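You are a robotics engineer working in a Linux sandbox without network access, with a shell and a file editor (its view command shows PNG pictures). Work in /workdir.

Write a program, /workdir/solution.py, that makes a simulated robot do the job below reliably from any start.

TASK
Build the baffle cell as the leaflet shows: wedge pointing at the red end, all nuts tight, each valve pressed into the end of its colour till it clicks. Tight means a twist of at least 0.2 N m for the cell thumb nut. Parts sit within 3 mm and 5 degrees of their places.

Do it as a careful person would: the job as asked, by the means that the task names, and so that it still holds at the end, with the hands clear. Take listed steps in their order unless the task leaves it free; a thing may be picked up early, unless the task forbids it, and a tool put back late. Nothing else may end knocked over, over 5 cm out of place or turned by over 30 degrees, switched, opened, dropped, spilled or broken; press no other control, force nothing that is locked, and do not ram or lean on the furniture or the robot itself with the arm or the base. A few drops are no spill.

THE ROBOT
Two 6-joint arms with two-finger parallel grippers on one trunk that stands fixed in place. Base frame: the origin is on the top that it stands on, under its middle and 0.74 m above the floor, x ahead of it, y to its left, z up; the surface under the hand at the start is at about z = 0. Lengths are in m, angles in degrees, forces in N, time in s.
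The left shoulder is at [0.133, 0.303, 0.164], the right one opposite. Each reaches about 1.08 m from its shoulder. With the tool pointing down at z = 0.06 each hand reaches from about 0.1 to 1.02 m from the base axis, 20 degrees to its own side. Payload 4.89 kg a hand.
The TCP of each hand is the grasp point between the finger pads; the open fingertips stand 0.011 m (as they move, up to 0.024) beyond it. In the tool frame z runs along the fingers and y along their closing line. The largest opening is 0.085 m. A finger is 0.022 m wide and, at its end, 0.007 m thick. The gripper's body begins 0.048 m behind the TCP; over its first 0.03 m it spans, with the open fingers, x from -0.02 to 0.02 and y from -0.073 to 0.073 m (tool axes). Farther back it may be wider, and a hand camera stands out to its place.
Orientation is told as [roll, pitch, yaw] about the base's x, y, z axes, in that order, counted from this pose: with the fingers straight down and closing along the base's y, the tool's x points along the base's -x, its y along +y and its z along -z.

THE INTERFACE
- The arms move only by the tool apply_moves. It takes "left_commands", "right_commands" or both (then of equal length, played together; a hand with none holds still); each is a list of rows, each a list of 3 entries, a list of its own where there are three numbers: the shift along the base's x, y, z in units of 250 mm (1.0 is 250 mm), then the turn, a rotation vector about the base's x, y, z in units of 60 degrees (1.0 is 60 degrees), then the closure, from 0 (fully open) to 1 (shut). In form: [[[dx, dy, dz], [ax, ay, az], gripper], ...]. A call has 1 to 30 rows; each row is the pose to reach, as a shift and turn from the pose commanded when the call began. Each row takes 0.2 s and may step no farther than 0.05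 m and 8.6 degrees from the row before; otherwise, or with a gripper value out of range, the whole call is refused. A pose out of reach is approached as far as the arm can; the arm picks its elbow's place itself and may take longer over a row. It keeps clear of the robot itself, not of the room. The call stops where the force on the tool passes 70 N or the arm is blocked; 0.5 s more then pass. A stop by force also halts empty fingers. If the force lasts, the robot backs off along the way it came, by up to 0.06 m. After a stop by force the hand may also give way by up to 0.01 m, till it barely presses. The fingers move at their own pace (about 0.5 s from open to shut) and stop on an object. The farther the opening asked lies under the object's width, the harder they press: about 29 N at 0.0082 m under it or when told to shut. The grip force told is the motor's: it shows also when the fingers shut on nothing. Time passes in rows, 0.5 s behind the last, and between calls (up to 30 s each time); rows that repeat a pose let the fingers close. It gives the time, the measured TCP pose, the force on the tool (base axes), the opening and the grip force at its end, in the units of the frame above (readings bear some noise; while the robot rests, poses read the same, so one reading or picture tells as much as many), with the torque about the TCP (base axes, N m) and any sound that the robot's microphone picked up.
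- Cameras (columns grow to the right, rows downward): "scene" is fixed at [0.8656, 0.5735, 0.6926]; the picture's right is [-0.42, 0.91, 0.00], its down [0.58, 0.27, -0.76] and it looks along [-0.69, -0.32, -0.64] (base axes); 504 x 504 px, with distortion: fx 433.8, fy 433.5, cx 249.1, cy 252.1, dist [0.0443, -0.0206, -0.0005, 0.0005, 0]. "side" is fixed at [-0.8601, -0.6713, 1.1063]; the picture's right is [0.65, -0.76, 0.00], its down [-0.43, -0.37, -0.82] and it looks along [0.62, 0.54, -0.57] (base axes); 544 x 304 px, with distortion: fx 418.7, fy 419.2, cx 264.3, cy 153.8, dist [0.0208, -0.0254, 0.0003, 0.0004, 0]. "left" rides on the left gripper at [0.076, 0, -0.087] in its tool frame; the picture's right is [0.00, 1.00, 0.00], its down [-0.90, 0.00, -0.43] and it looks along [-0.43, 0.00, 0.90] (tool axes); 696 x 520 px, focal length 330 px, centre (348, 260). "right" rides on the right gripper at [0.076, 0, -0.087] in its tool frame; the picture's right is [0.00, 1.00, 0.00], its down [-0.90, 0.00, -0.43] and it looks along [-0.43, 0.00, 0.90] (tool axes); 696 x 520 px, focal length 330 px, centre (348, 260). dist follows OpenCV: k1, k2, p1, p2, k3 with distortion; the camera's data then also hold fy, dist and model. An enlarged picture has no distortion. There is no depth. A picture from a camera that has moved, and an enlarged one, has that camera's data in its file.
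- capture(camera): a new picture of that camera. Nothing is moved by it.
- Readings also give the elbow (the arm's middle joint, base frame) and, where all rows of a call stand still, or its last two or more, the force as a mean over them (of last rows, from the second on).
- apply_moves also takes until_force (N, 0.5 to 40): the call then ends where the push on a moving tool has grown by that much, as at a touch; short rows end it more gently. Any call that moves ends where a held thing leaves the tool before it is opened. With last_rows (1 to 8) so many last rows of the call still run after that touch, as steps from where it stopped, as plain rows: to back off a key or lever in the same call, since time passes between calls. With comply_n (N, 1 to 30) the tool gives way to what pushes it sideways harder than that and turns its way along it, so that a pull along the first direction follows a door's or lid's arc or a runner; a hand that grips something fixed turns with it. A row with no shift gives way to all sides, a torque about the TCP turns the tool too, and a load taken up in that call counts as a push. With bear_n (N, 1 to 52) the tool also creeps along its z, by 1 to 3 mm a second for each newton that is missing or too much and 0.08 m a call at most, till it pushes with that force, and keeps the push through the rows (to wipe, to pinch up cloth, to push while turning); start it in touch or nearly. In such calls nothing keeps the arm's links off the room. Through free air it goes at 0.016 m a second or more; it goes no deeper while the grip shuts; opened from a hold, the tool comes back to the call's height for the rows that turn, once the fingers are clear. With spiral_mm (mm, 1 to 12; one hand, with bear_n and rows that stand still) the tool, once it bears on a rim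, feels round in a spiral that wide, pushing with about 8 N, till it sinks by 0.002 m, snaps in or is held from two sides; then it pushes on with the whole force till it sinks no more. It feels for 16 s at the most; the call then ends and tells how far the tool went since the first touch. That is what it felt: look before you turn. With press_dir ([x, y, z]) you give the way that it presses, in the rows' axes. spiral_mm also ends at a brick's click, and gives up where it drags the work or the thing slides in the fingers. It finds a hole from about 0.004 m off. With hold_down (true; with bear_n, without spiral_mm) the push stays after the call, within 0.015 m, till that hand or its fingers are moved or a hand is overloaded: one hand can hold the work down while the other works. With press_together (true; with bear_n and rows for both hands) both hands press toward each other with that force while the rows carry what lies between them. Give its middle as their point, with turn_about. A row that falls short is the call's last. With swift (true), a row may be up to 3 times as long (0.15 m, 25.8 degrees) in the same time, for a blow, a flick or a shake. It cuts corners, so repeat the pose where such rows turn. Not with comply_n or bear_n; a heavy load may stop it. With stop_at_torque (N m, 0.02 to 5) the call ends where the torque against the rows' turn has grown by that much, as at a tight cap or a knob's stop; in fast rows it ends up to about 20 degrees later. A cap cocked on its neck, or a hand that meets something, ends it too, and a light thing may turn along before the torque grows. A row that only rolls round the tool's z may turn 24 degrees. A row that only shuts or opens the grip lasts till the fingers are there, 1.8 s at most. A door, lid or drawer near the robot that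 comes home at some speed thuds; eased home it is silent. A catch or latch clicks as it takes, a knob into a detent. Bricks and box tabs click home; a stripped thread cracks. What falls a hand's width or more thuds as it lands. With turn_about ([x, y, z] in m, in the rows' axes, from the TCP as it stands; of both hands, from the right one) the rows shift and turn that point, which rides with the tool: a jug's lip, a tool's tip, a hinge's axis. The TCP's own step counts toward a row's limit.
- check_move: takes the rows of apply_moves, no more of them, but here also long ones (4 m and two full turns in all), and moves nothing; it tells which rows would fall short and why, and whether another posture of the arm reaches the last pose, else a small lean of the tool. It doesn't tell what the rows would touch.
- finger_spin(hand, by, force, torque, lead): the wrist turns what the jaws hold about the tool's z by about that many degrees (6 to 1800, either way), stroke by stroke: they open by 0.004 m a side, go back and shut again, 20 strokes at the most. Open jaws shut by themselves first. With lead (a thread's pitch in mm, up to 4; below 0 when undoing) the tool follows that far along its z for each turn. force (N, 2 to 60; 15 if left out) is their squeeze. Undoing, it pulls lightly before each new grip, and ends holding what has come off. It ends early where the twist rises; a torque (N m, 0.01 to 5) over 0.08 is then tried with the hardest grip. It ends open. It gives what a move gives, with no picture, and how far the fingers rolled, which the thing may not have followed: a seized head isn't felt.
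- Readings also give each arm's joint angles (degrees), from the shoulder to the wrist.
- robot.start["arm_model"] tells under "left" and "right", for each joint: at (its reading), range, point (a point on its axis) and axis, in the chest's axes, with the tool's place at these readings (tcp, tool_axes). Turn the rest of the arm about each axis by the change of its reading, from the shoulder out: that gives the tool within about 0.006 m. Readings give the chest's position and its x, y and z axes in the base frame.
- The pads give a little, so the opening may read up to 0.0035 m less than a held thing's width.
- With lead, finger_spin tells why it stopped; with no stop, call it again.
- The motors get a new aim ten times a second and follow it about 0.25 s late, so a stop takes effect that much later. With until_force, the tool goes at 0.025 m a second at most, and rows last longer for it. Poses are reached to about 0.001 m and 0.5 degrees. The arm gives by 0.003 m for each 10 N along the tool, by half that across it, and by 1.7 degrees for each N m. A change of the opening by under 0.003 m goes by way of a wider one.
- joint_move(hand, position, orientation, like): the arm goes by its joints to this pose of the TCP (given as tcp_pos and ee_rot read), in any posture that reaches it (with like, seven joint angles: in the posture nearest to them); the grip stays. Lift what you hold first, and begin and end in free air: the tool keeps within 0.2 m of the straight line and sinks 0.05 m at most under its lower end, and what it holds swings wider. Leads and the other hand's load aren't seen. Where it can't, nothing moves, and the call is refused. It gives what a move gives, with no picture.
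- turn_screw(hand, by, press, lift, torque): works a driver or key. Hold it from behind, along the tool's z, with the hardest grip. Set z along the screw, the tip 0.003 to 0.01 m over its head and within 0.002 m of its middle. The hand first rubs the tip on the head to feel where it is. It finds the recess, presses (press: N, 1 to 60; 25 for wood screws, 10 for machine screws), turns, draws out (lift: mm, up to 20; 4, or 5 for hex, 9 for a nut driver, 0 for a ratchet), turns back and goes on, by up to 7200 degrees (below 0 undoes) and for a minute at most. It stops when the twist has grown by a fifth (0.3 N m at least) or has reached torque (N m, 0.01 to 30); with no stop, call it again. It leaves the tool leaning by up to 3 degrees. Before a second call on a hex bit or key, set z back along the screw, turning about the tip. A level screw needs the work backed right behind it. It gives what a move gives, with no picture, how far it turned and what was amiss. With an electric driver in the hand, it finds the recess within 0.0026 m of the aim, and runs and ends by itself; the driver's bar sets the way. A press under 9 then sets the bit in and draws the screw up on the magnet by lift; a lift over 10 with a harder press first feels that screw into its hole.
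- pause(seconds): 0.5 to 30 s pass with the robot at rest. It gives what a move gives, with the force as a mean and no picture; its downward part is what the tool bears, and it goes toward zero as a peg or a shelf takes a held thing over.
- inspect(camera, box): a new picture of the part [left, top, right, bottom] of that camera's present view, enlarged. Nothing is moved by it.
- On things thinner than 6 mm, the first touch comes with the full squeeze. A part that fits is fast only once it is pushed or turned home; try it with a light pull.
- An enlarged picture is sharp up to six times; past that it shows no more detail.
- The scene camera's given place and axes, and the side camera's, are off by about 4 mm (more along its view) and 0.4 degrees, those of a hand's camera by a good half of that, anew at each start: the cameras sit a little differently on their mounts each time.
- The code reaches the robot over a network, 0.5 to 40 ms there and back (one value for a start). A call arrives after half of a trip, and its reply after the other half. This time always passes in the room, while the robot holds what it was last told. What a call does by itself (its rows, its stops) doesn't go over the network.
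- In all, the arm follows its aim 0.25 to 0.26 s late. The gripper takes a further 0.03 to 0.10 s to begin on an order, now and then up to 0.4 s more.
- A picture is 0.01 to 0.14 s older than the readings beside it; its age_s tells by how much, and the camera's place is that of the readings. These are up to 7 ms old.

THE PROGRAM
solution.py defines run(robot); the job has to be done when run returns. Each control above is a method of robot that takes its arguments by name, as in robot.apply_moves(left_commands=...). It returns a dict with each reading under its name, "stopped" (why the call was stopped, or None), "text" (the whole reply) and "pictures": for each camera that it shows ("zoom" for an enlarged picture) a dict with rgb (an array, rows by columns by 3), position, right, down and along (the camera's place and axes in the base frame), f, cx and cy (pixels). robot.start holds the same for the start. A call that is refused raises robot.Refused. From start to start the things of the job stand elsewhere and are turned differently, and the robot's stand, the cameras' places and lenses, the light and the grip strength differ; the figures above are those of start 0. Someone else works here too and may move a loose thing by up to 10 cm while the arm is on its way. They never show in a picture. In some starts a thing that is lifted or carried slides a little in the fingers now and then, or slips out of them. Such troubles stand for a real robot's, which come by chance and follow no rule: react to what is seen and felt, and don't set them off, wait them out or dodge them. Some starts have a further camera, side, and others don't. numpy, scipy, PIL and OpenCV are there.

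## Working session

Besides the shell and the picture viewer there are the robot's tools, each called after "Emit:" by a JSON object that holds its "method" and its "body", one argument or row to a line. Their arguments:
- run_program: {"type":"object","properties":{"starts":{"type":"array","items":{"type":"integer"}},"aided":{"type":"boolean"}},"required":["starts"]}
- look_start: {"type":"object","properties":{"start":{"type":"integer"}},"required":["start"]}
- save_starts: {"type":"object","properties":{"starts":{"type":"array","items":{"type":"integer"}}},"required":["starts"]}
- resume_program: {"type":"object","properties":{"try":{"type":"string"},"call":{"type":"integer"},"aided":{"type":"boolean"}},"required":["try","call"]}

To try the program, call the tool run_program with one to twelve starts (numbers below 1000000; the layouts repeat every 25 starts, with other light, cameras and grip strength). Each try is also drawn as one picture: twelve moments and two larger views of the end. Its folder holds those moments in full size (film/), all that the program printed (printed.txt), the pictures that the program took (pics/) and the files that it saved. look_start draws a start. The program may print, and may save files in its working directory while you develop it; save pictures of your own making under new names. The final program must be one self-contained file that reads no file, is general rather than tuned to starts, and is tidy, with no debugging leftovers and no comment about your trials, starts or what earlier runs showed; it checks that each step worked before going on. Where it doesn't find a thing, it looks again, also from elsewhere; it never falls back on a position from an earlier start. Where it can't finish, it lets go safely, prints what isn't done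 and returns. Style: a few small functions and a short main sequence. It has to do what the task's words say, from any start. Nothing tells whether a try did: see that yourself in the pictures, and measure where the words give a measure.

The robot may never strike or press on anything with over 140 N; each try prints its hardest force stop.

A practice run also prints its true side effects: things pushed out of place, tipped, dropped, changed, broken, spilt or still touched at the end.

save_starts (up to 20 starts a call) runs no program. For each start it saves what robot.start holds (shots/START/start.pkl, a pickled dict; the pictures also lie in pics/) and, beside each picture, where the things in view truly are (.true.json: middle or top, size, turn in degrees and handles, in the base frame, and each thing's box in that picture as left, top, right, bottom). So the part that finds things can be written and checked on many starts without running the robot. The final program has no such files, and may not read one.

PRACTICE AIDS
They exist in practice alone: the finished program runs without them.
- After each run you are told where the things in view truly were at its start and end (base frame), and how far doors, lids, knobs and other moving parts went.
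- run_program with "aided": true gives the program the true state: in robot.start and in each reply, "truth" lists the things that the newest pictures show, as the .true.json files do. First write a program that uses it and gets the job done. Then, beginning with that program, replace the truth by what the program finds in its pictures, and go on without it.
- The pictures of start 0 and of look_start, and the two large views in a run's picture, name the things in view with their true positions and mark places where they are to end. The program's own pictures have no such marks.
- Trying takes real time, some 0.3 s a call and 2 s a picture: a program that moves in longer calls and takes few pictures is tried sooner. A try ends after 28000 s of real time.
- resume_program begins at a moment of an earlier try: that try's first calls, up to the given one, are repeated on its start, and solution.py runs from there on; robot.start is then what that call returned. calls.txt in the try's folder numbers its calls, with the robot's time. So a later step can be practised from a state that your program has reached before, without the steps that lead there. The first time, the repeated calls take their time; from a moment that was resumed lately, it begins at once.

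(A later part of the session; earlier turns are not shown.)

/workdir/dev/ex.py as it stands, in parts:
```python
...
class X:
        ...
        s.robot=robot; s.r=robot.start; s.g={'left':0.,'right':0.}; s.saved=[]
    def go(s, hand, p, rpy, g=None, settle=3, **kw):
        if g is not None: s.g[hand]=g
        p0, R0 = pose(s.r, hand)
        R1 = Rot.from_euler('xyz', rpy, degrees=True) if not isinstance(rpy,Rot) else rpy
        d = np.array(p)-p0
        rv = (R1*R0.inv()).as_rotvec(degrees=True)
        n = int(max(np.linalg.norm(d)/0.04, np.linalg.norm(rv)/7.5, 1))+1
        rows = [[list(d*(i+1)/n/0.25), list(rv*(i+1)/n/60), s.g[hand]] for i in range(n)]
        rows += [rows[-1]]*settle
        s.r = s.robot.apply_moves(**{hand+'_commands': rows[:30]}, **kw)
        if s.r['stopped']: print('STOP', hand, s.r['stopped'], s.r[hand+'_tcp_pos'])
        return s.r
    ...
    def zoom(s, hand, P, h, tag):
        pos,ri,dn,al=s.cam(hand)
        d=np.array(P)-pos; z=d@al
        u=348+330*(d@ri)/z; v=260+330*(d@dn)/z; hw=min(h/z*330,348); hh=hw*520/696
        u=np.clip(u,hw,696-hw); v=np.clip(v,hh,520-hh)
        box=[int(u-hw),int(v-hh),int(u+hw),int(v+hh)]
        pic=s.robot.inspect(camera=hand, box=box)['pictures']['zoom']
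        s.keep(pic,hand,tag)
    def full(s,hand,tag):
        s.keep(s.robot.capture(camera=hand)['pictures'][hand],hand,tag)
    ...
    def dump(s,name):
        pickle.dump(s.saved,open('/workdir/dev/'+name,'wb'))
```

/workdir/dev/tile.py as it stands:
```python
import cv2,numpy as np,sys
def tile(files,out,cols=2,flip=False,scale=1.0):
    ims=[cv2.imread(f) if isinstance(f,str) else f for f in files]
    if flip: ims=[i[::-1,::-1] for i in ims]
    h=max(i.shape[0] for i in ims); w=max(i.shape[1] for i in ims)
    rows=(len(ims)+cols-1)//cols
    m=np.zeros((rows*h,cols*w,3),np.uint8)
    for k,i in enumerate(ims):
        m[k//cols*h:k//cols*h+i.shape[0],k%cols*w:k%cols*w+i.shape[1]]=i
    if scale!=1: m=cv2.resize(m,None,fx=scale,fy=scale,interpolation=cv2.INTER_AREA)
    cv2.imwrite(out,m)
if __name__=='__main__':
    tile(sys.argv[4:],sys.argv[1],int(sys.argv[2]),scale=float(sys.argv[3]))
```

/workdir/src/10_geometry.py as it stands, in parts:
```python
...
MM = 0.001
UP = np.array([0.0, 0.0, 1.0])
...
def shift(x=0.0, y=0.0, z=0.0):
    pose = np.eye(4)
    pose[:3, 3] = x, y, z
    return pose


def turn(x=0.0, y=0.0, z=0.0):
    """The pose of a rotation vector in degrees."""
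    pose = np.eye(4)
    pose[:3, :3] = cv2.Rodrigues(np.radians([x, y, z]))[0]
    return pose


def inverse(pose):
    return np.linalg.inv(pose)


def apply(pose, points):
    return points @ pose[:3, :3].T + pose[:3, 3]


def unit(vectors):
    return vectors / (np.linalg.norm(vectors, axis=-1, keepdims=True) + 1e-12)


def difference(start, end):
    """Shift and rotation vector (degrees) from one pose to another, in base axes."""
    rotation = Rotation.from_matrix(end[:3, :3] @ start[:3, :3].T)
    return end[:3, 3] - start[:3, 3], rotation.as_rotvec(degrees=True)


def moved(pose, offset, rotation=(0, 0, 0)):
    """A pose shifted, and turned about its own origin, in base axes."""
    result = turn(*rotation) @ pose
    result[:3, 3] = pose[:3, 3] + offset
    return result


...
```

Emit:
{"method": "run_program", "body": {
  "starts": [3,6,14,18]
}}

```text
start 3: the program ran to its end; ended at 69 s after 60 calls; force stops 0; side effects: none; picture: runs/008_start3/film.png
truly, at the start (base frame, m): baffle cell base middle [0.291, 0.094, 0.026], turned 103.0 degrees; yellow wedge baffle middle [0.101, -0.093, 0.005], turned 96.0 degrees; green diamond baffle middle [0.125, -0.01, 0.005], turned 114.0 degrees; orange bar baffle middle [0.156, -0.105, 0.005], turned -37.0 degrees; black spacer strip middle [0.094, 0.233, 0.005], turned -71.0 degrees; black spacer strip middle [0.218, 0.376, 0.005], turned -58.0 degrees; clear cell window middle [0.4, 0.401, 0.015], turned -81.0 degrees; cell thumb nut middle [0.399, -0.119, 0.008], turned 1.0 degrees; cell thumb nut middle [0.408, 0.0, 0.008], turned 74.0 degrees; cell thumb nut middle [0.261, -0.162, 0.008], turned 43.0 degrees; cell thumb nut middle [0.286, -0.289, 0.008], turned -160.0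 degrees; red cell valve middle [0.416, 0.234, 0.029], turned 5.0 degrees; blue cell valve middle [0.426, 0.131, 0.037], turned -93.0 degrees; leaflet middle [0.614, 0.165, 0.133], turned -88.0 degrees; baffle logbook middle [0.595, 0.48, 0.007], turned -86.0 degrees; fitting stand middle [0.42, 0.102, 0.01], turned -93.0 degrees
truly, at the end (base frame, m): baffle cell base middle [0.291, 0.094, 0.026], turned 103.0 degrees; yellow wedge baffle middle [0.101, -0.093, 0.005], turned 96.0 degrees; green diamond baffle middle [0.125, -0.01, 0.005], turned 114.0 degrees; orange bar baffle middle [0.156, -0.105, 0.005], turned -37.0 degrees; black spacer strip middle [0.094, 0.233, 0.005], turned -71.0 degrees; black spacer strip middle [0.218, 0.376, 0.005], turned -58.0 degrees; clear cell window middle [0.4, 0.401, 0.015], turned -81.0 degrees; cell thumb nut middle [0.399, -0.119, 0.008], turned 1.0 degrees; cell thumb nut middle [0.408, 0.0, 0.008], turned 74.0 degrees; cell thumb nut middle [0.261, -0.162, 0.008], turned 43.0 degrees; cell thumb nut middle [0.286, -0.289, 0.008], turned -160.0 degrees; red cell valve middle [0.416, 0.234, 0.029], turned 5.0 degrees; blue cell valve middle [0.426, 0.131, 0.037], turned -93.0 degrees; fitting stand middle [0.42, 0.102, 0.01], turned -93.0 degrees; leaflet middle [0.614, 0.165, 0.133], turned -88.0 degrees; baffle logbook middle [0.595, 0.48, 0.007], turned -86.0 degrees
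1797950278.9540517
  cam in tool [ 75.9   1.  -87.3] [-429.9   -0.5  902.8] [  -1.8 1000.    -0.3] ['stopped', 'text', 'taken', 'pictures']
  cam in tool [ 75.9   1.  -87.3] [-429.9   -0.4  902.8] [  -1.9 1000.    -0.4] ['stopped', 'text', 'taken', 'pictures']
  cam in tool [ 74.85   0.14 -87.27] [-430.88   -0.1   902.45] [  -1.21 1000.01   -0.4 ] ['stopped', 'text', 'taken', 'pictures']
   err [-0.7  0.2 -1.4] [ 0.1 -0.   0.2]
   err [1.3 0.3 0.4] [ 0.1  0.  -0.3]
   err [-0.5 -0.7 -0.3] [-0.4 -0.1  0.2]
   err [-0.1  0.1  0.7] [ 0.1 -0.   0.2]
   err [-0.1  0.1 -0.1] [ 0.1  0.  -0.3]
  cam in tool [ 76.09   0.89 -87.1 ] [-429.29   -0.3   903.21] [  -1.64 1000.01   -0.39] ['stopped', 'text', 'taken', 'pictures']
   err [-0.6 -0.3  0.3] [ 0.2  0.  -0.3]
   err [ 0.4 -0.2 -0.5] [-0.3 -0.1  0.2]
   err [0.5 0.1 0.6] [ 0.2 -0.   0.2]
   err [-0.6 -0.2 -0.4] [ 0.2  0.  -0.3]
   err [ 0.6 -0.1 -0.1] [-0.2  0.3 -0. ]
  cam in tool [ 76.05   1.23 -87.27] [-429.08   -1.55  903.25] [  -2.65 1000.      0.5 ] ['stopped', 'text', 'taken', 'pictures']
   err [-1.1 -1.   1. ] [ 0.  -0.1 -0.1]
   err [ 0.1 -0.7 -0.6] [-0.1  0.4 -0.1]
   err [-0.1 -0.1 -0.4] [ 0.  -0.1 -0.1]
   err [0.7 0.2 0.6] [-0.  -0.1  0.4]
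   err [ 0.8  0.4 -0.5] [ 0.  -0.1 -0.1]
  cam in tool [ 75.39  -0.73 -87.1 ] [-430.63   -0.59  902.51] [  -1.76 1000.01   -0.19] ['stopped', 'text', 'taken', 'pictures']
   err [-1.4  1.6  0.9] [-0.2   0.03  0.1 ]
   err [ 0.2 -1.1 -0.7] [-0.2   0.03  0.1 ]
   err [-0.1  0.1 -0.7] [-0.07 -0.39 -0.4 ]
   err [ 0.  -0.3  0.3] [0.33 0.14 0.1 ]
   err [ 0.  -0.2  0.3] [-0.2   0.03  0.1 ]
[[-1.3 -0.5 -0.5  0.8  0.8  1.   1.   0.8  0.8 -0.3 -0.3 -1.1 -2.1 -2.1]
 [ 0.3  0.7  0.7  1.   1.   0.   0.   0.6  0.6  0.4  0.4  0.  -0.1 -0.1]
 [ 0.9  1.1  1.1  0.8  0.8  0.9  0.9  0.8  0.9  0.7  0.7 -0.2  0.8  0.8]]
[[-2.1 -2.5 -2.3 -2.3 -2.6 -1.7 -1.8 -1.8 -2.4 -2.5 -2.5 -2.5 -2.3 -2.1]
 [-0.1  0.8  0.9  0.9  2.1  2.2  2.2  2.2  1.   1.   1.   0.7  0.3 -0.6]
 [ 0.8  1.7  0.6  0.6  0.7  0.7  0.7  0.7  0.7  0.7  0.7  0.3 -0.1 -0.1]]
79.16375184059143

start 6: the program ran to its end; ended at 71 s after 60 calls; force stops 0; side effects: none; picture: runs/008_start6/film.png
truly, at the start (base frame, m): baffle cell base middle [0.301, 0.103, 0.026], turned -91.0 degrees; yellow wedge baffle middle [0.317, -0.26, 0.005], turned -108.0 degrees; green diamond baffle middle [0.204, -0.013, 0.005], turned -169.0 degrees; orange bar baffle middle [0.275, -0.161, 0.005], turned -43.0 degrees; black spacer strip middle [0.099, 0.227, 0.005], turned 110.0 degrees; black spacer strip middle [0.282, 0.365, 0.005], turned -103.0 degrees; clear cell window middle [0.415, 0.37, 0.015], turned -88.0 degrees; cell thumb nut middle [0.225, -0.076, 0.008], turned -172.0 degrees; cell thumb nut middle [0.39, -0.103, 0.008], turned 40.0 degrees; cell thumb nut middle [0.293, -0.096, 0.008], turned 26.0 degrees; cell thumb nut middle [0.47, -0.102, 0.008], turned -86.0 degrees; red cell valve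 middle [0.462, -0.012, 0.029], turned 26.0 degrees; blue cell valve middle [0.376, 0.179, 0.011], turned 165.0 degrees; leaflet middle [0.605, 0.079, 0.133], turned -89.0 degrees; baffle logbook middle [0.595, 0.48, 0.007], turned -86.0 degrees; fitting stand middle [0.413, 0.16, 0.01], turned -90.0 degrees
truly, at the end (base frame, m): baffle cell base middle [0.301, 0.103, 0.026], turned -91.0 degrees; yellow wedge baffle middle [0.317, -0.26, 0.005], turned -108.0 degrees; green diamond baffle middle [0.204, -0.013, 0.005], turned -169.0 degrees; orange bar baffle middle [0.275, -0.161, 0.005], turned -43.0 degrees; black spacer strip middle [0.099, 0.227, 0.005], turned 110.0 degrees; black spacer strip middle [0.282, 0.365, 0.005], turned -103.0 degrees; clear cell window middle [0.415, 0.37, 0.015], turned -88.0 degrees; cell thumb nut middle [0.225, -0.076, 0.008], turned -172.0 degrees; cell thumb nut middle [0.39, -0.103, 0.008], turned 40.0 degrees; cell thumb nut middle [0.293, -0.096, 0.008], turned 26.0 degrees; cell thumb nut middle [0.47, -0.102, 0.008], turned -86.0 degrees; red cell valve middle [0.462, -0.012, 0.029], turned 26.0 degrees; blue cell valve middle [0.376, 0.179, 0.011], turned 165.0 degrees; fitting stand middle [0.413, 0.16, 0.01], turned -90.0 degrees; leaflet middle [0.605, 0.079, 0.133], turned -89.0 degrees; baffle logbook middle [0.595, 0.48, 0.007], turned -86.0 degrees
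1797950277.1189976
  cam in tool [ 74.9    1.15 -87.3 ] [-431.9    -0.27  901.9 ] [   0.7  1000.      0.55] ['stopped', 'text', 'taken', 'pictures']
  cam in tool [ 74.9    1.15 -87.3 ] [-431.9    -0.17  901.8 ] [   0.7  1000.      0.45] ['stopped', 'text', 'taken', 'pictures']
  cam in tool [ 74.85  -1.13 -87.34] [-430.22   -0.3   902.76] [   0.84 1000.      0.69] ['stopped', 'text', 'taken', 'pictures']
   err [-0.1  0.7  0.3] [-0.1 -0.2  0.1]
   err [ 0.2 -0.4 -0.4] [0.  0.5 0.1]
   err [ 0.   0.1 -0.3] [ 0.1 -0.3 -0.3]
   err [-0.1 -0.1  0.4] [-0.1  0.1  0.2]
   err [-0.1  0.   0.4] [-0.1  0.1  0.2]
  cam in tool [ 74.85   0.8  -87.01] [-431.82    1.03  901.96] [   1.48 1000.02   -0.43] ['stopped', 'text', 'taken', 'pictures']
   err [ 0.7 -0.3  0. ] [ 0.3 -0.3 -0.2]
   err [-0.9 -0.2  0.4] [0.  0.2 0.3]
   err [0.  0.3 0.4] [-0.   0.2 -0.3]
   err [0.1 0.4 0. ] [-0.5 -0.1  0.3]
   err [ 0.9 -0.5 -0.2] [ 0.4  0.  -0.1]
  cam in tool [ 74.9    0.64 -87.46] [-431.25    0.72  902.31] [   1.19 1000.     -0.2 ] ['stopped', 'text', 'taken', 'pictures']
   err [ 1.2 -0.1 -0.1] [0.  0.2 0.2]
   err [-0.8 -0.2  0.1] [0.  0.2 0.2]
   err [ 0.1  0.5 -0.1] [ 0.2 -0.2 -0.3]
   err [ 0.8 -0.4 -0.3] [0.  0.2 0.2]
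   err [-0.5 -0.2  0.5] [-0.3 -0.  -0.1]
  cam in tool [ 76.25  -0.89 -87.27] [-429.57    0.95  903.  ] [   0.09 1000.08   -0.95] ['stopped', 'text', 'taken', 'pictures']
   err [-0.7  0.  -0.9] [-0.13 -0.18  0.1 ]
   err [-0.5  0.   0.1] [0.31 0.05 0.1 ]
   err [0.5 0.5 0.1] [-0.36  0.27  0.1 ]
   err [ 0.  -0.4 -0.1] [ 0.31  0.05 -0.3 ]
   err [-0.1 -0.3 -0.2] [-0.13 -0.18  0.2 ]
[[-0.3 -0.3  0.9  0.9  1.9  1.9  1.9  1.9  1.5  0.6  0.6 -0.1 -0.1 -0.8]
 [-0.6 -0.6 -0.3 -0.3 -0.6 -0.6 -0.6 -0.6 -1.1 -0.3 -0.4 -0.8 -0.8 -0.6]
 [-1.2 -1.2 -1.5 -1.4 -0.4 -0.4 -0.4 -0.4 -0.3 -0.2 -0.2 -0.4 -0.4  0. ]]
[[-0.8 -1.  -1.2 -0.9 -0.9 -1.4 -1.4 -0.8 -0.8 -1.  -1.  -1.  -0.5 -0.5]
 [-0.6 -0.1 -0.2  0.8  0.8  1.6  1.6  0.9  0.9  0.1  0.1  0.1 -0.9 -0.8]
 [ 0.  -0.5 -0.7 -0.9 -0.9 -0.9 -0.9 -0.8 -0.8 -0.9 -0.9 -0.9 -0.9 -0.9]]
80.0735731124878

start 14: the program ran to its end; ended at 70 s after 60 calls; force stops 0; side effects: none; picture: runs/008_start14/film.png
truly, at the start (base frame, m): baffle cell base middle [0.273, 0.107, 0.026], turned -91.0 degrees; yellow wedge baffle middle [0.341, -0.073, 0.005], turned 48.0 degrees; green diamond baffle middle [0.096, 0.083, 0.005], turned -59.0 degrees; orange bar baffle middle [0.212, -0.131, 0.005], turned 161.0 degrees; black spacer strip middle [0.142, 0.26, 0.005], turned -96.0 degrees; black spacer strip middle [0.262, 0.459, 0.005], turned 106.0 degrees; clear cell window middle [0.401, 0.374, 0.015], turned -90.0 degrees; cell thumb nut middle [0.278, -0.121, 0.008], turned -118.0 degrees; cell thumb nut middle [0.426, -0.025, 0.008], turned -133.0 degrees; cell thumb nut middle [0.413, -0.114, 0.008], turned -102.0 degrees; cell thumb nut middle [0.313, -0.251, 0.008], turned 169.0 degrees; red cell valve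 middle [0.363, 0.119, 0.029], turned -174.0 degrees; blue cell valve middle [0.43, 0.2, 0.037], turned -90.0 degrees; leaflet middle [0.583, 0.079, 0.133], turned -85.0 degrees; baffle logbook middle [0.595, 0.48, 0.007], turned -86.0 degrees; fitting stand middle [0.425, 0.17, 0.01], turned -90.0 degrees
truly, at the end (base frame, m): baffle cell base middle [0.273, 0.107, 0.026], turned -91.0 degrees; yellow wedge baffle middle [0.341, -0.073, 0.005], turned 48.0 degrees; green diamond baffle middle [0.096, 0.083, 0.005], turned -59.0 degrees; orange bar baffle middle [0.212, -0.131, 0.005], turned 161.0 degrees; black spacer strip middle [0.142, 0.26, 0.005], turned -96.0 degrees; black spacer strip middle [0.262, 0.459, 0.005], turned 106.0 degrees; clear cell window middle [0.401, 0.374, 0.015], turned -90.0 degrees; cell thumb nut middle [0.278, -0.121, 0.008], turned -118.0 degrees; cell thumb nut middle [0.426, -0.025, 0.008], turned -133.0 degrees; cell thumb nut middle [0.413, -0.114, 0.008], turned -102.0 degrees; cell thumb nut middle [0.313, -0.251, 0.008], turned 169.0 degrees; red cell valve middle [0.363, 0.119, 0.029], turned -174.0 degrees; blue cell valve middle [0.43, 0.2, 0.037], turned -90.0 degrees; fitting stand middle [0.425, 0.17, 0.01], turned -90.0 degrees; leaflet middle [0.583, 0.079, 0.133], turned -85.0 degrees; baffle logbook middle [0.595, 0.48, 0.007], turned -86.0 degrees
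1797950280.1821094
  cam in tool [ 75.4   1.  -87.3] [-431.2    0.9  902.3] [   0. 1000.   -1.] ['stopped', 'text', 'taken', 'pictures']
  cam in tool [ 75.4   1.  -87.3] [-431.1    0.9  902.3] [   0. 1000.   -1.] ['stopped', 'text', 'taken', 'pictures']
  cam in tool [ 74.95  -0.5  -87.17] [-431.58   -1.45  902.05] [  -0.7  1000.      1.29] ['stopped', 'text', 'taken', 'pictures']
   err [-0.3 -0.4  0.5] [ 0.1 -0.2  0. ]
   err [0.  0.1 0.1] [-0.3  0.2  0. ]
   err [0. 0. 0.] [ 0.1 -0.2  0. ]
   err [-0.1  0.2 -1. ] [ 0.1 -0.2  0. ]
   err [ 0.1  0.  -0.1] [ 0.1  0.6 -0. ]
  cam in tool [ 75.1    1.01 -87.1 ] [-430.61    0.32  902.5 ] [   0.21 1000.01   -0.25] ['stopped', 'text', 'taken', 'pictures']
   err [ 0.3 -0.2  0.4] [-0.1 -0.  -0.2]
   err [ 0.2 -0.1  0.5] [0.3 0.3 0.3]
   err [ 0.1  0.1 -0.6] [-0.1 -0.  -0.2]
   err [0.2 0.  0.7] [-0.1  0.   0.3]
   err [ 0.  -0.1 -0.4] [-0.1 -0.  -0.2]
  cam in tool [ 75.26   1.18 -87.08] [-431.89    0.12  901.96] [  -0.72 1000.02   -0.54] ['stopped', 'text', 'taken', 'pictures']
   err [-0.5  1.   1.6] [ 0.3 -0.1  0.2]
   err [ 0.6  0.2 -0.7] [0.  0.3 0.2]
   err [-0.6 -0.8 -0.2] [ 0.1 -0.3 -0.1]
   err [ 0.3  0.  -0.4] [-0.3  0.1 -0.1]
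   err [-0.6  0.3  0.9] [ 0.1 -0.3 -0.1]
  cam in tool [ 76.29  -1.03 -87.28] [-429.65   -1.69  903.06] [ -0.71 999.96   1.58] ['stopped', 'text', 'taken', 'pictures']
   err [-0.2  0.  -1. ] [0.41 0.03 0.3 ]
   err [0.  0.  0.4] [-0.3   0.05 -0.2 ]
   err [0.  0.  0.4] [-0.3   0.05 -0.2 ]
   err [ 0.1 -0.3 -0.6] [0.41 0.03 0.3 ]
   err [ 0.2 -0.3 -0.1] [0. 0. 0.]
[[ 0.5  0.5  1.4  1.9  2.8  2.8  2.4  2.   2.   1.3  0.7  0.7  0.  -0.3]
 [-0.3 -0.3 -0.8 -0.3 -1.  -1.  -0.6  0.   0.  -0.9 -0.3 -0.3 -0.9 -0.4]
 [-0.8 -0.8 -0.6 -0.7 -0.7 -0.7 -0.7 -0.6 -0.5 -0.5 -0.5 -0.5 -0.5 -0.5]]
[[-0.3 -1.2 -0.2 -0.2 -0.2 -0.3 -0.3 -1.3 -0.2 -0.3 -0.3 -1.  -0.2 -0.3]
 [-0.4  0.3  1.2  1.2  1.2  1.8  1.8  1.5  0.5  0.5  0.5 -0.1 -0.8 -0.8]
 [-0.5 -0.6 -0.7 -0.6 -0.6 -0.7 -0.7 -0.6 -0.6 -0.6 -0.6 -0.7 -0.7 -0.7]]
79.82726263999939

start 18: the program ran to its end; ended at 72 s after 60 calls; force stops 0; side effects: none; picture: runs/008_start18/film.png
truly, at the start (base frame, m): baffle cell base middle [0.305, 0.1, 0.026], turned -90.0 degrees; yellow wedge baffle middle [0.307, -0.284, 0.005], turned -94.0 degrees; green diamond baffle middle [0.176, -0.083, 0.005], turned 102.0 degrees; orange bar baffle middle [0.159, -0.183, 0.005], turned -58.0 degrees; black spacer strip middle [0.276, 0.359, 0.005], turned 64.0 degrees; black spacer strip middle [0.055, 0.252, 0.005], turned -80.0 degrees; clear cell window middle [0.418, 0.341, 0.015], turned -87.0 degrees; cell thumb nut middle [0.316, -0.097, 0.008], turned -175.0 degrees; cell thumb nut middle [0.411, -0.113, 0.008], turned -30.0 degrees; cell thumb nut middle [0.228, -0.134, 0.008], turned 25.0 degrees; cell thumb nut middle [0.486, -0.172, 0.008], turned 123.0 degrees; red cell valve middle [0.411, 0.01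, 0.029], turned 128.0 degrees; blue cell valve middle [0.478, 0.162, 0.029], turned 107.0 degrees; leaflet middle [0.614, 0.113, 0.133], turned -92.0 degrees; baffle logbook middle [0.595, 0.48, 0.007], turned -86.0 degrees; fitting stand middle [0.425, 0.17, 0.01], turned -90.0 degrees
truly, at the end (base frame, m): baffle cell base middle [0.305, 0.1, 0.026], turned -90.0 degrees; yellow wedge baffle middle [0.307, -0.284, 0.005], turned -94.0 degrees; green diamond baffle middle [0.176, -0.083, 0.005], turned 102.0 degrees; orange bar baffle middle [0.159, -0.183, 0.005], turned -58.0 degrees; black spacer strip middle [0.276, 0.359, 0.005], turned 64.0 degrees; black spacer strip middle [0.055, 0.252, 0.005], turned -80.0 degrees; clear cell window middle [0.418, 0.341, 0.015], turned -87.0 degrees; cell thumb nut middle [0.316, -0.097, 0.008], turned -175.0 degrees; cell thumb nut middle [0.411, -0.113, 0.008], turned -30.0 degrees; cell thumb nut middle [0.228, -0.134, 0.008], turned 25.0 degrees; cell thumb nut middle [0.486, -0.172, 0.008], turned 123.0 degrees; red cell valve middle [0.411, 0.01, 0.029], turned 128.0 degrees; blue cell valve middle [0.478, 0.162, 0.029], turned 107.0 degrees; fitting stand middle [0.425, 0.17, 0.01], turned -90.0 degrees; leaflet middle [0.614, 0.113, 0.133], turned -92.0 degrees; baffle logbook middle [0.595, 0.48, 0.007], turned -86.0 degrees
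1797950277.8725562
  cam in tool [ 75.   -1.3 -87.1] [-431.    -0.1  902.4] [   0.4 1000.     0.3] ['stopped', 'text', 'taken', 'pictures']
  cam in tool [ 75.   -1.3 -87.1] [-430.9   -0.1  902.4] [   0.4 1000.     0.2] ['stopped', 'text', 'taken', 'pictures']
  cam in tool [ 76.9   -0.82 -87.9 ] [-429.21   -0.53  903.2 ] [  -0.21 1000.01    0.55] ['stopped', 'text', 'taken', 'pictures']
   err [-1.3  0.3  0.8] [0.  0.1 0.2]
   err [ 0.4 -0.3 -0.5] [-0.   0.1 -0.3]
   err [ 0.5  0.3 -0.3] [ 0.1 -0.2  0. ]
   err [ 0.5  0.2 -0.3] [ 0.1 -0.2  0. ]
   err [-0.4 -0.9 -0.2] [0.  0.3 0. ]
  cam in tool [ 75.15  -1.2  -87.37] [-431.48   -0.45  902.15] [   0.31 1000.      0.59] ['stopped', 'text', 'taken', 'pictures']
   err [ 0.   0.2 -0.5] [-0.2 -0.1  0. ]
   err [0.  0.  0.4] [0.3 0.  0. ]
   err [ 0.  -0.1 -0.3] [-0.2 -0.1  0. ]
   err [ 0.1  0.  -0.2] [0.3 0.1 0. ]
   err [ 0.1 -0.2  0.1] [-0.2  0.   0. ]
  cam in tool [ 74.9   -1.71 -87.39] [-430.7     0.15  902.5 ] [   0.3  1000.01   -0.19] ['stopped', 'text', 'taken', 'pictures']
   err [ 0.7 -0.9  0.5] [0.2 0.  0. ]
   err [-0.6  0.2 -0.5] [0.2 0.  0. ]
   err [0.4 0.3 0.4] [-0.3 -0.1  0. ]
   err [-0.4  0.5  0. ] [0.2 0.  0. ]
   err [-0.3  0.5  0. ] [0.2 0.  0. ]
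  cam in tool [ 76.46   0.99 -87.3 ] [-430.44    1.01  902.6 ] [  -0.25 1000.04   -1.35] ['stopped', 'text', 'taken', 'pictures']
   err [ 0.5 -0.7 -1.1] [-0.1   0.02 -0.  ]
   err [ 0.3  0.3 -0.1] [-0.1   0.02 -0.  ]
   err [-0.2  0.1  0.4] [-0.1   0.02 -0.  ]
   err [-0.2 -0.1  0.3] [ 0.26 -0.25 -0.  ]
   err [-0.2 -0.1  0.3] [ 0.26 -0.25 -0.  ]
[[ 0.1  1.1  1.1  1.1  2.   2.   2.   2.   2.   0.9  0.9 -0.1 -0.1 -0.1]
 [-0.3  0.   0.   0.  -0.4 -0.4 -0.4 -0.4 -0.4 -0.7 -0.7 -0.8 -0.8 -0.8]
 [-0.2 -0.2 -0.2 -0.2 -0.6 -0.6 -0.6 -0.6 -0.6 -0.7 -0.7 -0.7 -0.7 -0.7]]
[[-0.2 -0.2 -0.5 -0.4 -0.4 -0.7 -0.6 -0.4 -0.4 -0.4 -1.1 -1.1 -0.9 -0.9]
 [ 0.1  0.1  1.3  1.3  1.3  2.1  2.1  1.   1.   1.  -0.1 -0.1 -0.9 -0.9]
 [-0.6 -0.6 -0.8 -0.7 -0.7 -0.9 -0.8 -0.7 -0.8 -0.8 -0.8 -0.8 -0.8 -0.8]]
80.77515172958374
```

```bash
cd /workdir; sed -i '/^from scipy.spatial import ConvexHull/d' src/10_geometry.py; cat > src/20_shapes.py <<'E'
# ---------------------------------------------------------------- shapes (sizes in mm)

def outline(corners, z):
    return np.c_[corners, np.full(len(corners), z)] * MM


def oblong(length, width, z, x=0, y=0):
    return outline(np.array([[-1, -1], [1, -1], [1, 1], [-1, 1]]) * [length / 2, width / 2] + [x, y], z)


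def circle(diameter, z, x=0, y=0, corners=24):
    angles = np.arange(corners) * 2 * np.pi / corners
    return outline(np.c_[np.cos(angles), np.sin(angles)] * diameter / 2 + [x, y], z)


def sample_edges(starts, ends, faces, other_faces):
    """Rows of [point, direction, normal of one face, normal of the other] along straight edges."""
    rows = []
    for start, end, face, other in np.stack(np.broadcast_arrays(starts, ends, faces, other_faces), 1):
        length = np.linalg.norm(end - start)
        count = int(np.ceil(min(length / (1.7 * MM), 8 + length / (6.1 * MM))))
        rows += [np.r_[start + (end - start) * (i + 0.5) / count, unit(end - start), face, other]
                 for i in range(count)]
    return np.array(rows)


class Solid:
    """A convex body between two outlines. With a tone, its silhouette is looked for in pictures."""

    def __init__(self, low, high, tone=None):
        self.tone, self.corners = tone, np.vstack([low, high])
        low_next, high_next = np.roll(low, -1, 0), np.roll(high, -1, 0)
        axis = unit(np.cross(low[1] - low[0], low[2] - low[1]))
        sides = unit(np.cross(low_next - low, high - low))
        self.normals = np.vstack([sides, axis, -axis])
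        self.offsets = np.sum(self.normals * np.vstack([low, high[0], low[0]]), 1)
        self.edges = np.vstack([sample_edges(low, low_next, sides, -axis),
                                sample_edges(high, high_next, sides, axis),
                                sample_edges(low, high, sides, np.roll(sides, 1, 0))])

    def distance(self, points):
        return (points @ self.normals.T - self.offsets).max(-1)

    def hides(self, points, eye):
        """Which points lie behind this body as seen from the eye."""
        height = points @ self.normals.T - self.offsets + 0.2 * MM
        slope = (eye - points) @ self.normals.T + 1e-15
        enters = np.where(slope < 0, -height / slope, 0).max(1)
        leaves = np.where(slope > 0, -height / slope, 1).min(1)
        return enters < leaves


class Rim:
    """The rim of a hole in a top face; the tone is that of the inside."""

    def __init__(self, corners, tone):
        following = np.roll(corners, -1, 0)
        outward = unit(np.cross(following - corners, UP))
        self.tone = tone
        self.edges = sample_edges(corners, following, 0.01 * outward + UP, 0.01 * outward - UP)


def box(length, width, bottom, top, x=0, y=0, tone=None):
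    return Solid(oblong(length, width, bottom, x, y), oblong(length, width, top, x, y), tone)


def rod(diameter, bottom, top, x=0, y=0, tone=None):
    return Solid(circle(diameter, bottom, x, y), circle(diameter, top, x, y), tone)


def slab(corners, top, tone=None):
    return Solid(outline(corners, 0), outline(corners, top), tone)


class Shape:
    def __init__(self, solids, rims=()):
        self.solids = solids
        self.corners = np.vstack([solid.corners for solid in solids])
        shown = [feature for feature in [*solids, *rims] if feature.tone]
        self.edges = np.vstack([np.zeros((0, 12))] + [feature.edges for feature in shown])
        self.tones = np.array([feature.tone for feature in shown for _ in feature.edges])

    def distance(self, pose, points):
        local = apply(inverse(pose), points)
        return np.min([solid.distance(local) for solid in self.solids], 0)

    def hides(self, pose, points, eye):
        back = inverse(pose)
        return np.any([solid.hides(apply(back, points), apply(back, eye)) for solid in self.solids], 0)
E
cat > src/30_vision.py <<'E'
# ---------------------------------------------------------------- fitting shapes to pictures

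COLOUR_TONES = {"red": (1, -1, 0), "blue": (-1, 0, 1), "green": (-1, 1, 0),
                "yellow": (0.5, 0.5, -1), "orange": (1, 0, -1)}
EDGE_STEP = 0.05                                   # the least change of tone that counts as an edge


def tone_image(rgb, tone):
    """How much each pixel is of a tone. Colours are told apart from shading."""
    rgb = rgb.astype(np.float32)
    if tone in COLOUR_TONES:
        return rgb @ np.float32(COLOUR_TONES[tone]) / (rgb.sum(-1) + 30)
    return np.log(rgb.mean(-1) + 40) * (-0.5 if tone == "dark" else 0.5)


class View:
    """A picture with the pose of its camera, and the things known to stand in its way."""

    def __init__(self, picture, pose, screens=()):
        self.picture, self.pose, self.screens = picture, pose, list(screens)
        self.rgb = cv2.GaussianBlur(picture["rgb"].astype(np.float32), (0, 0), 0.8)
        self.images = {}

    def pixels(self, points):
        local = apply(inverse(self.pose), points)
        centre = np.array([self.picture["cx"], self.picture["cy"]]) - 0.5
        return local[..., :2] / np.maximum(local[..., 2:], 1e-3) * self.picture["f"] + centre

    def shows(self, points):
        pixels, eye = self.pixels(points), self.pose[:3, 3]
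        shown = ((pixels > 3) & (pixels < np.array(self.rgb.shape[1::-1]) - 4)).all(1)
        for shape, pose in self.screens:
            shown[shown] = ~shape.hides(pose, points[shown], eye)
        return shown

    def sample(self, points, tone=None):
        if tone not in self.images:
            self.images[tone] = tone_image(self.rgb, tone) if tone else self.rgb
        pixels = self.pixels(points).astype(np.float32)
        return cv2.remap(self.images[tone], pixels[..., 0], pixels[..., 1], cv2.INTER_LINEAR,
                         borderMode=cv2.BORDER_REPLICATE)


def silhouette(shape, pose, view):
    """The visible edge points of a shape: places, directions, outward normals and tones."""
    eye = view.pose[:3, 3]
    points = apply(pose, shape.edges[:, :3])
    along, face, other = (shape.edges[:, i:i + 3] @ pose[:3, :3].T for i in (3, 6, 9))
    rays = unit(eye - points)
    keep = (np.sum(face * rays, 1) > 0) != (np.sum(other * rays, 1) > 0)
    keep[keep] = view.shows(points[keep])
    keep[keep] = ~shape.hides(pose, points[keep], eye)
    outward = unit(np.cross(along, rays))
    outward *= np.sign(np.sum(outward * (face + other), 1))[:, None]
    return points[keep], along[keep], outward[keep], shape.tones[keep]


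def find_edges(view, points, along, outward, tones, reach):
    """For each edge point: how far outward the picture has its edge, and how clear that is (0 to 1)."""
    if not len(points):
        return np.zeros(0), np.zeros(0)
    pixel = np.linalg.norm(points - view.pose[:3, 3], axis=1).mean() / view.picture["f"]
    step = max(0.7 * pixel, reach / 14)
    count = int(np.ceil(reach / step)) + 1
    steps = np.arange(-count - 2, count + 3) * step
    drops = np.zeros((len(points), 2 * count + 1))
    for tone in set(tones):
        rows = tones == tone
        line = points[rows, None] + outward[rows, None] * steps[:, None]
        profile = np.mean([view.sample(line + along[rows, None] * side * MM, tone)
                           for side in (-0.5, 0, 0.5)], 0)
        drop = (profile[:, :-4] + profile[:, 1:-3] - profile[:, 3:-1] - profile[:, 4:]) / 2
        drops[rows] = np.abs(drop) if tone == "edge" else drop
    steps = steps[2:-2]
    peaks = (drops[:, 1:-1] >= drops[:, :-2]) & (drops[:, 1:-1] > drops[:, 2:])
    merit = np.sqrt(np.maximum(drops, 0)) * np.exp(-0.5 * (steps / max(reach, 2 * step)) ** 2)
    best = np.argmax(merit[:, 1:-1] * peaks, 1) + 1
    rows = np.arange(len(points))
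    before, peak, after = (drops[rows, best + i] for i in (-1, 0, 1))
    fraction = np.clip((after - before) / (2 * (2 * peak - before - after) + 1e-9), -0.5, 0.5)
    return steps[best] + fraction * step, np.clip(peak / EDGE_STEP - 0.3, 0, 1) * peaks[rows, best - 1]


def twist_rows(points, outward, origin):
    """How far edges move outward (mm) for each mm of shift and each degree of turn about the origin."""
    return np.c_[outward, np.cross(points - origin, outward) * np.radians(1) / MM]


def solve_robustly(rows, offsets, weights, spread, drift, tolerance):
    """Least squares that ignores stray edges; the sum of drift and result is held to its spread."""
    stiffness = 1 / np.maximum(spread, 1e-4) ** 2
    change = np.zeros(rows.shape[1])
    for scale in tolerance * np.array([4, 2, 1, 1]):
        trust = weights / (1 + ((offsets - rows @ change) / scale) ** 2) ** 2
        weighted = rows.T * trust
        change = np.linalg.solve(weighted @ rows + np.diag(stiffness), weighted @ offsets - stiffness * drift)
    return change


def narrowing(reach):
    """Search widths from the first reach down to the last."""
    return [*np.geomspace(reach, 0.8 * MM, max(2, int(2.5 * np.log2(reach / (0.5 * MM))))), 0.8 * MM]


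def match(shape, pose, views, within=0.45 * MM):
    """The share of a shape's visible edges that the pictures show where they should be."""
    hits = []
    for view in views:
        offsets, clarity = find_edges(view, *silhouette(shape, pose, view), 3 * within)
        hits.append(clarity * (np.abs(offsets) < within))
    hits = np.concatenate(hits)
    return hits.sum() / max(len(hits), 20)


def fit(shape, pose, views, spread, reach):
    """Move a shape onto its edges. spread: how free it is along (mm) and about (degrees) each axis."""
    drift = np.zeros(6)
    for width in narrowing(reach):
        rows, offsets, weights = [], [], []
        for view in views:
            points, along, outward, tones = silhouette(shape, pose, view)
            offset, clarity = find_edges(view, points, along, outward, tones, width)
            rows.append(twist_rows(points, outward, pose[:3, 3]))
            offsets.append(offset / MM)
            weights.append(clarity)
        change = solve_robustly(np.vstack(rows), np.concatenate(offsets), np.concatenate(weights),
                                np.array(spread, float), drift, width / MM / 2)
        drift += change
        pose = moved(pose, change[:3] * MM, change[3:])
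    return pose
E
cat > dev/vis.py <<'E'
import pickle,glob,json,sys,os
for f in sorted(glob.glob('/workdir/src/[123]*.py')): exec(compile(open(f).read(),f,'exec'))
from tile import tile
np.set_printoptions(precision=3,suppress=True,linewidth=170)
def campose(p):
    T=np.eye(4); R=np.c_[p['right'],p['down'],p['along']]
    T[:3,:3]=Rotation.from_matrix(R).as_matrix(); T[:3,3]=p['position']; return T
def draw(view,items,im=None):
    im=np.ascontiguousarray(view.picture['rgb'][:,:,::-1]).copy() if im is None else im
    for shape,pose in items:
        s=silhouette(shape,pose,view); o,c=find_edges(view,*s,1.35*MM)
        for (u,v),ok in zip(view.pixels(s[0]),c*(abs(o)<0.45*MM)):
            cv2.circle(im,(int(round(u*8)),int(round(v*8))),10,(0,255,0) if ok>0.5 else (255,0,255),-1,cv2.LINE_AA,3)
    return im
def ortho(view,pose,z,hx,hy,res):
    xs=np.arange(-hx,hx,res)+res/2; ys=-(np.arange(-hy,hy,res)+res/2)
    X,Y=np.meshgrid(xs,ys); P=np.stack([X,Y,np.full(X.shape,z)],-1)*MM
    return np.clip(view.sample(apply(pose,P)),0,255).astype(np.uint8)[:,:,::-1].copy()
def joint(make,theta,pose,pics,mount,spread_pose,spread_mount,reach,tspread=3):
    """fit shape parameters, pose and mount"""
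    keys=list(theta); drift=np.zeros(12+len(keys)); views=[View(p,None) for p in pics]
    for w in narrowing(reach)+[0.8*MM]*2:
        sh=make(**theta); D=[]
        for k in keys:
            for e in (0.002,-0.002):
                s2=make(**{**theta,k:theta[k]+e})
                if s2.edges.shape==sh.edges.shape: break
            D.append((s2.edges[:,:3]-sh.edges[:,:3])/e/MM)
        R,O,W=[],[],[]
        for v in views:
            v.pose=campose(v.picture)@mount
            tones=sh.tones; sh.tones=np.arange(len(tones)); p,a,o,idx=silhouette(sh,pose,v); sh.tones=tones
            off,c=find_edges(v,p,a,o,tones[idx],w)
            b=inverse(v.pose)
            R.append(np.c_[twist_rows(p,o,pose[:3,3]),-twist_rows(apply(b,p),o@b[:3,:3].T,0),np.array([np.sum(d[idx]@pose[:3,:3].T*o,1) for d in D]).T.reshape(len(p),len(D))]); O.append(off/MM); W.append(c)
        R,O,W=np.vstack(R),np.concatenate(O),np.concatenate(W)
        ch=solve_robustly(R,O,W,np.r_[spread_pose,spread_mount,[tspread]*len(keys)],drift,w/MM/2); drift+=ch
        pose=moved(pose,ch[:3]*MM,ch[3:6]); mount=mount@moved(np.eye(4),ch[6:9]*MM,ch[9:12])
        theta={k:theta[k]+d for k,d in zip(keys,ch[12:])}
    print('mad',np.median(abs(O[W>.5])).round(3),'pose',pose[:3,3]*1000,difference(np.eye(4),pose)[1],'mount',mount[:3,3]*1000,difference(np.eye(4),mount)[1],'match',np.array([match(sh,pose,[v]) for v in views]).round(2))
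    print({k:round(float(v),2) for k,v in theta.items()})
    return theta,pose,mount,views
E
cat > dev/g1.py <<'E'
from vis import *
S=pickle.load(open('/workdir/dev/geo.pkl','rb'))
pics=[s for s in S if s['tag']=='baseend']
def mk(bx,bl,bw,pz,bz,px,pd,ptop):
    return Shape([box(280,100,0,pz),box(bl,bw,pz,bz,-bx,0,'red'),box(bl,bw,pz,bz,bx,0,'blue'),rod(pd,bz,ptop,-px,0,'yellow'),rod(pd,bz,ptop,px,0,'yellow')]+[rod(8,pz,51,x,y) for x in (-78,78) for y in (-33,33)])
th=dict(bx=120,bl=38,bw=88,pz=8,bz=28,px=120,pd=18,ptop=32)
th,pose,mount,views=joint(mk,th,shift(.291,.094,0)@turn(z=103),pics,np.eye(4),[9,9,0,0,0,9],[3,3,3,1,1,1],5*MM)
pickle.dump((pose,mount),open('/workdir/dev/cal3.pkl','wb'))
def mk2(sx,sy,sd,sz,kx,kl,kw,kz,pl,pw,hd,sc):
    t=th
    return Shape([box(pl,pw,0,t['pz']),box(t['bl'],t['bw'],t['pz'],t['bz'],-t['bx']),box(t['bl'],t['bw'],t['pz'],t['bz'],t['bx'])]+[rod(sd,t['pz'],sz-1,x,y,'edge') for x in (-sx,sx) for y in (-sy,sy)],
      [Rim(circle(sc,sz,x,y),'edge') for x in (-sx,sx) for y in (-sy,sy)]+[Rim(oblong(kl,kw,kz,x),'edge') for x in (-kx,0,kx)]+[Rim(circle(hd,t['ptop'],x),'edge') for x in (-t['px'],t['px'])]+[Rim(oblong(pl,pw,t['pz']),'edge')])
t2,_,_,views=joint(mk2,dict(sx=78,sy=33,sd=8,sz=51,kx=52,kl=10,kw=4,kz=13,pl=280,pw=100,hd=12,sc=6),pose,pics,mount,[0]*6,[0]*6,2.5*MM)
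tile([draw(v,[(mk(**th),pose),(mk2(**t2),pose)]) for v in (views[2],views[5])],'/workdir/dev/a.png',2)
E
cd dev; time python3 g1.py
```

```text
mad 0.108 pose [290.928  95.011   0.   ] [  0.    -0.   102.28] mount [-0.446  1.641 -1.166] [-0.133 -0.034  0.345] match [0.7  0.99 0.72 0.97 0.66 0.97 1.   0.99 0.72 0.99 1.   0.95 0.71 0.99 0.72 0.7 ]
{'bx': 119.04, 'bl': 38.01, 'bw': 86.81, 'pz': 13.26, 'bz': 31.0, 'px': 119.18, 'pd': 18.6, 'ptop': 34.84}
mad 0.148 pose [290.928  95.011   0.   ] [  0.    -0.   102.28] mount [-0.446  1.641 -1.166] [-0.133 -0.034  0.345] match [0.9  0.82 0.9  0.74 0.92 0.8  0.88 0.81 0.91 0.79 0.91 0.82 0.86 0.82 0.91 0.88]
{'sx': 77.37, 'sy': 32.76, 'sd': 7.65, 'sz': 50.89, 'kx': 52.0, 'kl': 10.0, 'kw': 4.0, 'kz': 13.0, 'pl': 276.96, 'pw': 97.44, 'hd': 12.86, 'sc': 5.94}
real	0m13.576s
user	0m13.936s
sys	0m0.475s
```

View /workdir/dev/a.png

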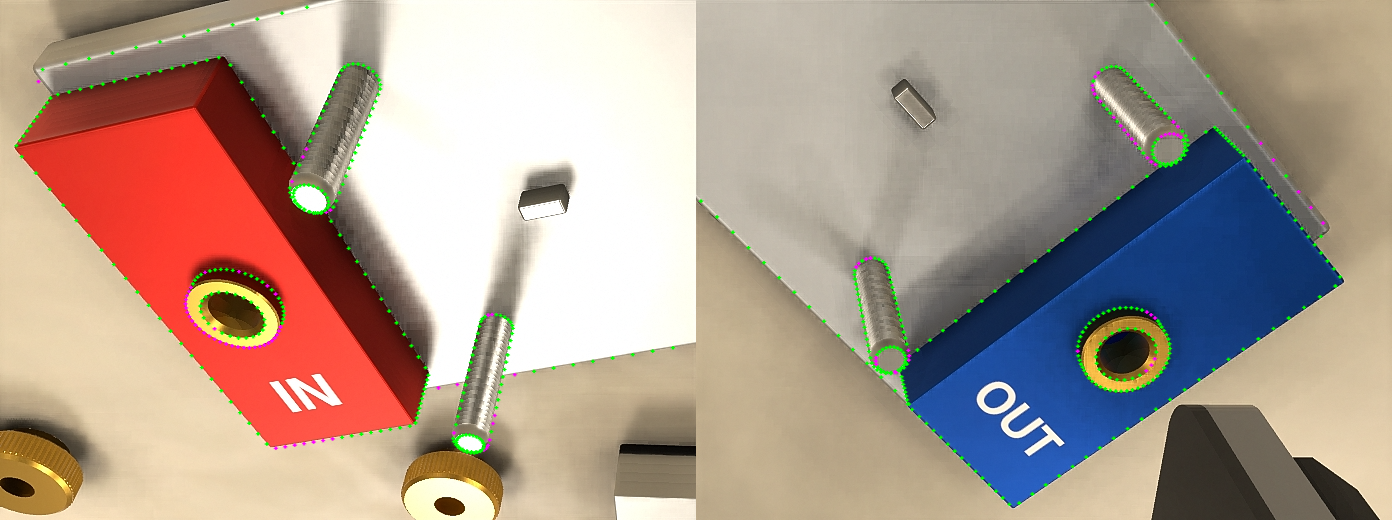

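```bash
cd /workdir; sed -i 's/settle=3/settle=5/' dev/ex.py; cat > solution.py <<'E'
import sys; sys.path.insert(0,'/workdir/dev')
from ex import *
def view(x, hand, P, yaw, pitch, dist, h, tag, off=15):
    R=Rot.from_euler('z',yaw,degrees=True)*Rot.from_euler('y',pitch,degrees=True)
    M=R.as_matrix()@np.diag([-1,1,-1.])
    a=np.radians(25.5-off)
    p=np.array(P)-M@np.array([-np.sin(a),0,np.cos(a)])*dist-M@[.076,0,-.087]
    x.go(hand,p,R,settle=0); x.r=x.robot.pause(seconds=0.5); x.zoom(hand,P,h,tag)
def run(robot):
    x=X(robot); t=time.time()
    x.go('left',[0.40,0.6,0.33],[0,0,0])
    B=np.array([0.291,0.094,0.02]); ax=np.array([np.cos(np.radians(102.3)),np.sin(np.radians(102.3)),0])
    x.go('right',[0.3,0,0.2],[0,0,0])
    for k,yaw,pitch,d in ((-1,0,0,0.19),(1,0,-25,0.19),(1,90,0,0.19),(-1,170,0,0.19),(1,170,0,0.34),(-1,90,-20,0.34),(1,0,0,0.36),(-1,-60,0,0.3)):
        view(x,'right',B+k*ax*0.09,yaw,pitch,d,0.07,'baseend')
    for yaw,pitch in ((0,0),(0,-40),(90,-20)):
        view(x,'right',B,yaw,pitch,0.2,0.065,'keys')
    view(x,'right',[0.42,0.102,0.02],0,-30,0.24,0.08,'stand')
    view(x,'right',[0.42,0.102,0.02],0,0,0.24,0.08,'stand')
    x.go('right',[0.3,-0.05,0.25],[0,0,175])
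    view(x,'right',[0.0,0,0.06],175,-35,0.36,0.2,'pole')
    x.go('right',[0.25,-0.15,0.25],[0,0,100])
    view(x,'right',[0.0,0,0.06],100,-35,0.36,0.2,'pole')
    x.go('right',[0.35,-0.1,0.25],[0,0,90])
    x.go('right',[0.35,-0.45,0.3],[0,0,0])
    for k,yaw,pitch,d in ((-1,0,0,0.19),(1,0,-25,0.19),(1,-90,0,0.19),(-1,-170,0,0.19),(1,-170,0,0.34),(-1,-90,-20,0.34),(1,0,0,0.36)):
        view(x,'left',B+k*ax*0.09,yaw,pitch,d,0.07,'baseend')
    x.go('left',[0.38,0.3,0.2],[0,0,0])
    for dy,yaw,pitch in ((-.07,0,0),(.07,0,-35),(-.07,-80,-30),(.07,-80,0),(0,0,-40)):
        view(x,'left',[0.40-dy*.15,0.401+dy,0.01],yaw,pitch,0.21,0.06,'window')
    x.dump('geo2.pkl'); print(time.time()-t, len(x.saved))
E
```

```text
(no output)
```

Emit:
{"method": "run_program", "body": {
  "starts": [3]
}}

```text
start 3: the program ran to its end; ended at 116 s after 88 calls; force stops 0; side effects: none; picture: runs/009_start3/film.png
truly, at the start (base frame, m): baffle cell base middle [0.291, 0.094, 0.026], turned 103.0 degrees; yellow wedge baffle middle [0.101, -0.093, 0.005], turned 96.0 degrees; green diamond baffle middle [0.125, -0.01, 0.005], turned 114.0 degrees; orange bar baffle middle [0.156, -0.105, 0.005], turned -37.0 degrees; black spacer strip middle [0.094, 0.233, 0.005], turned -71.0 degrees; black spacer strip middle [0.218, 0.376, 0.005], turned -58.0 degrees; clear cell window middle [0.4, 0.401, 0.015], turned -81.0 degrees; cell thumb nut middle [0.399, -0.119, 0.008], turned 1.0 degrees; cell thumb nut middle [0.408, 0.0, 0.008], turned 74.0 degrees; cell thumb nut middle [0.261, -0.162, 0.008], turned 43.0 degrees; cell thumb nut middle [0.286, -0.289, 0.008], turned -160.0 degrees; red cell valve middle [0.416, 0.234, 0.029], turned 5.0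 degrees; blue cell valve middle [0.426, 0.131, 0.037], turned -93.0 degrees; leaflet middle [0.614, 0.165, 0.133], turned -88.0 degrees; baffle logbook middle [0.595, 0.48, 0.007], turned -86.0 degrees; fitting stand middle [0.42, 0.102, 0.01], turned -93.0 degrees
truly, at the end (base frame, m): baffle cell base middle [0.291, 0.094, 0.026], turned 103.0 degrees; green diamond baffle middle [0.125, -0.01, 0.005], turned 114.0 degrees; orange bar baffle middle [0.156, -0.105, 0.005], turned -37.0 degrees; black spacer strip middle [0.094, 0.233, 0.005], turned -71.0 degrees; black spacer strip middle [0.218, 0.376, 0.005], turned -58.0 degrees; clear cell window middle [0.4, 0.401, 0.015], turned -81.0 degrees; cell thumb nut middle [0.399, -0.119, 0.008], turned 1.0 degrees; cell thumb nut middle [0.408, 0.0, 0.008], turned 74.0 degrees; cell thumb nut middle [0.261, -0.162, 0.008], turned 43.0 degrees; cell thumb nut middle [0.286, -0.289, 0.008], turned -160.0 degrees; red cell valve middle [0.416, 0.234, 0.029], turned 5.0 degrees; blue cell valve middle [0.426, 0.131, 0.037], turned -93.0 degrees; baffle logbook middle [0.595, 0.48, 0.007], turned -86.0 degrees; fitting stand middle [0.42, 0.102, 0.01], turned -93.0 degrees; leaflet middle [0.614, 0.165, 0.133], turned -88.0 degrees; hose chart middle [0.589, -0.64, 0.133], turned -90.0 degrees
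143.96032285690308 27
```

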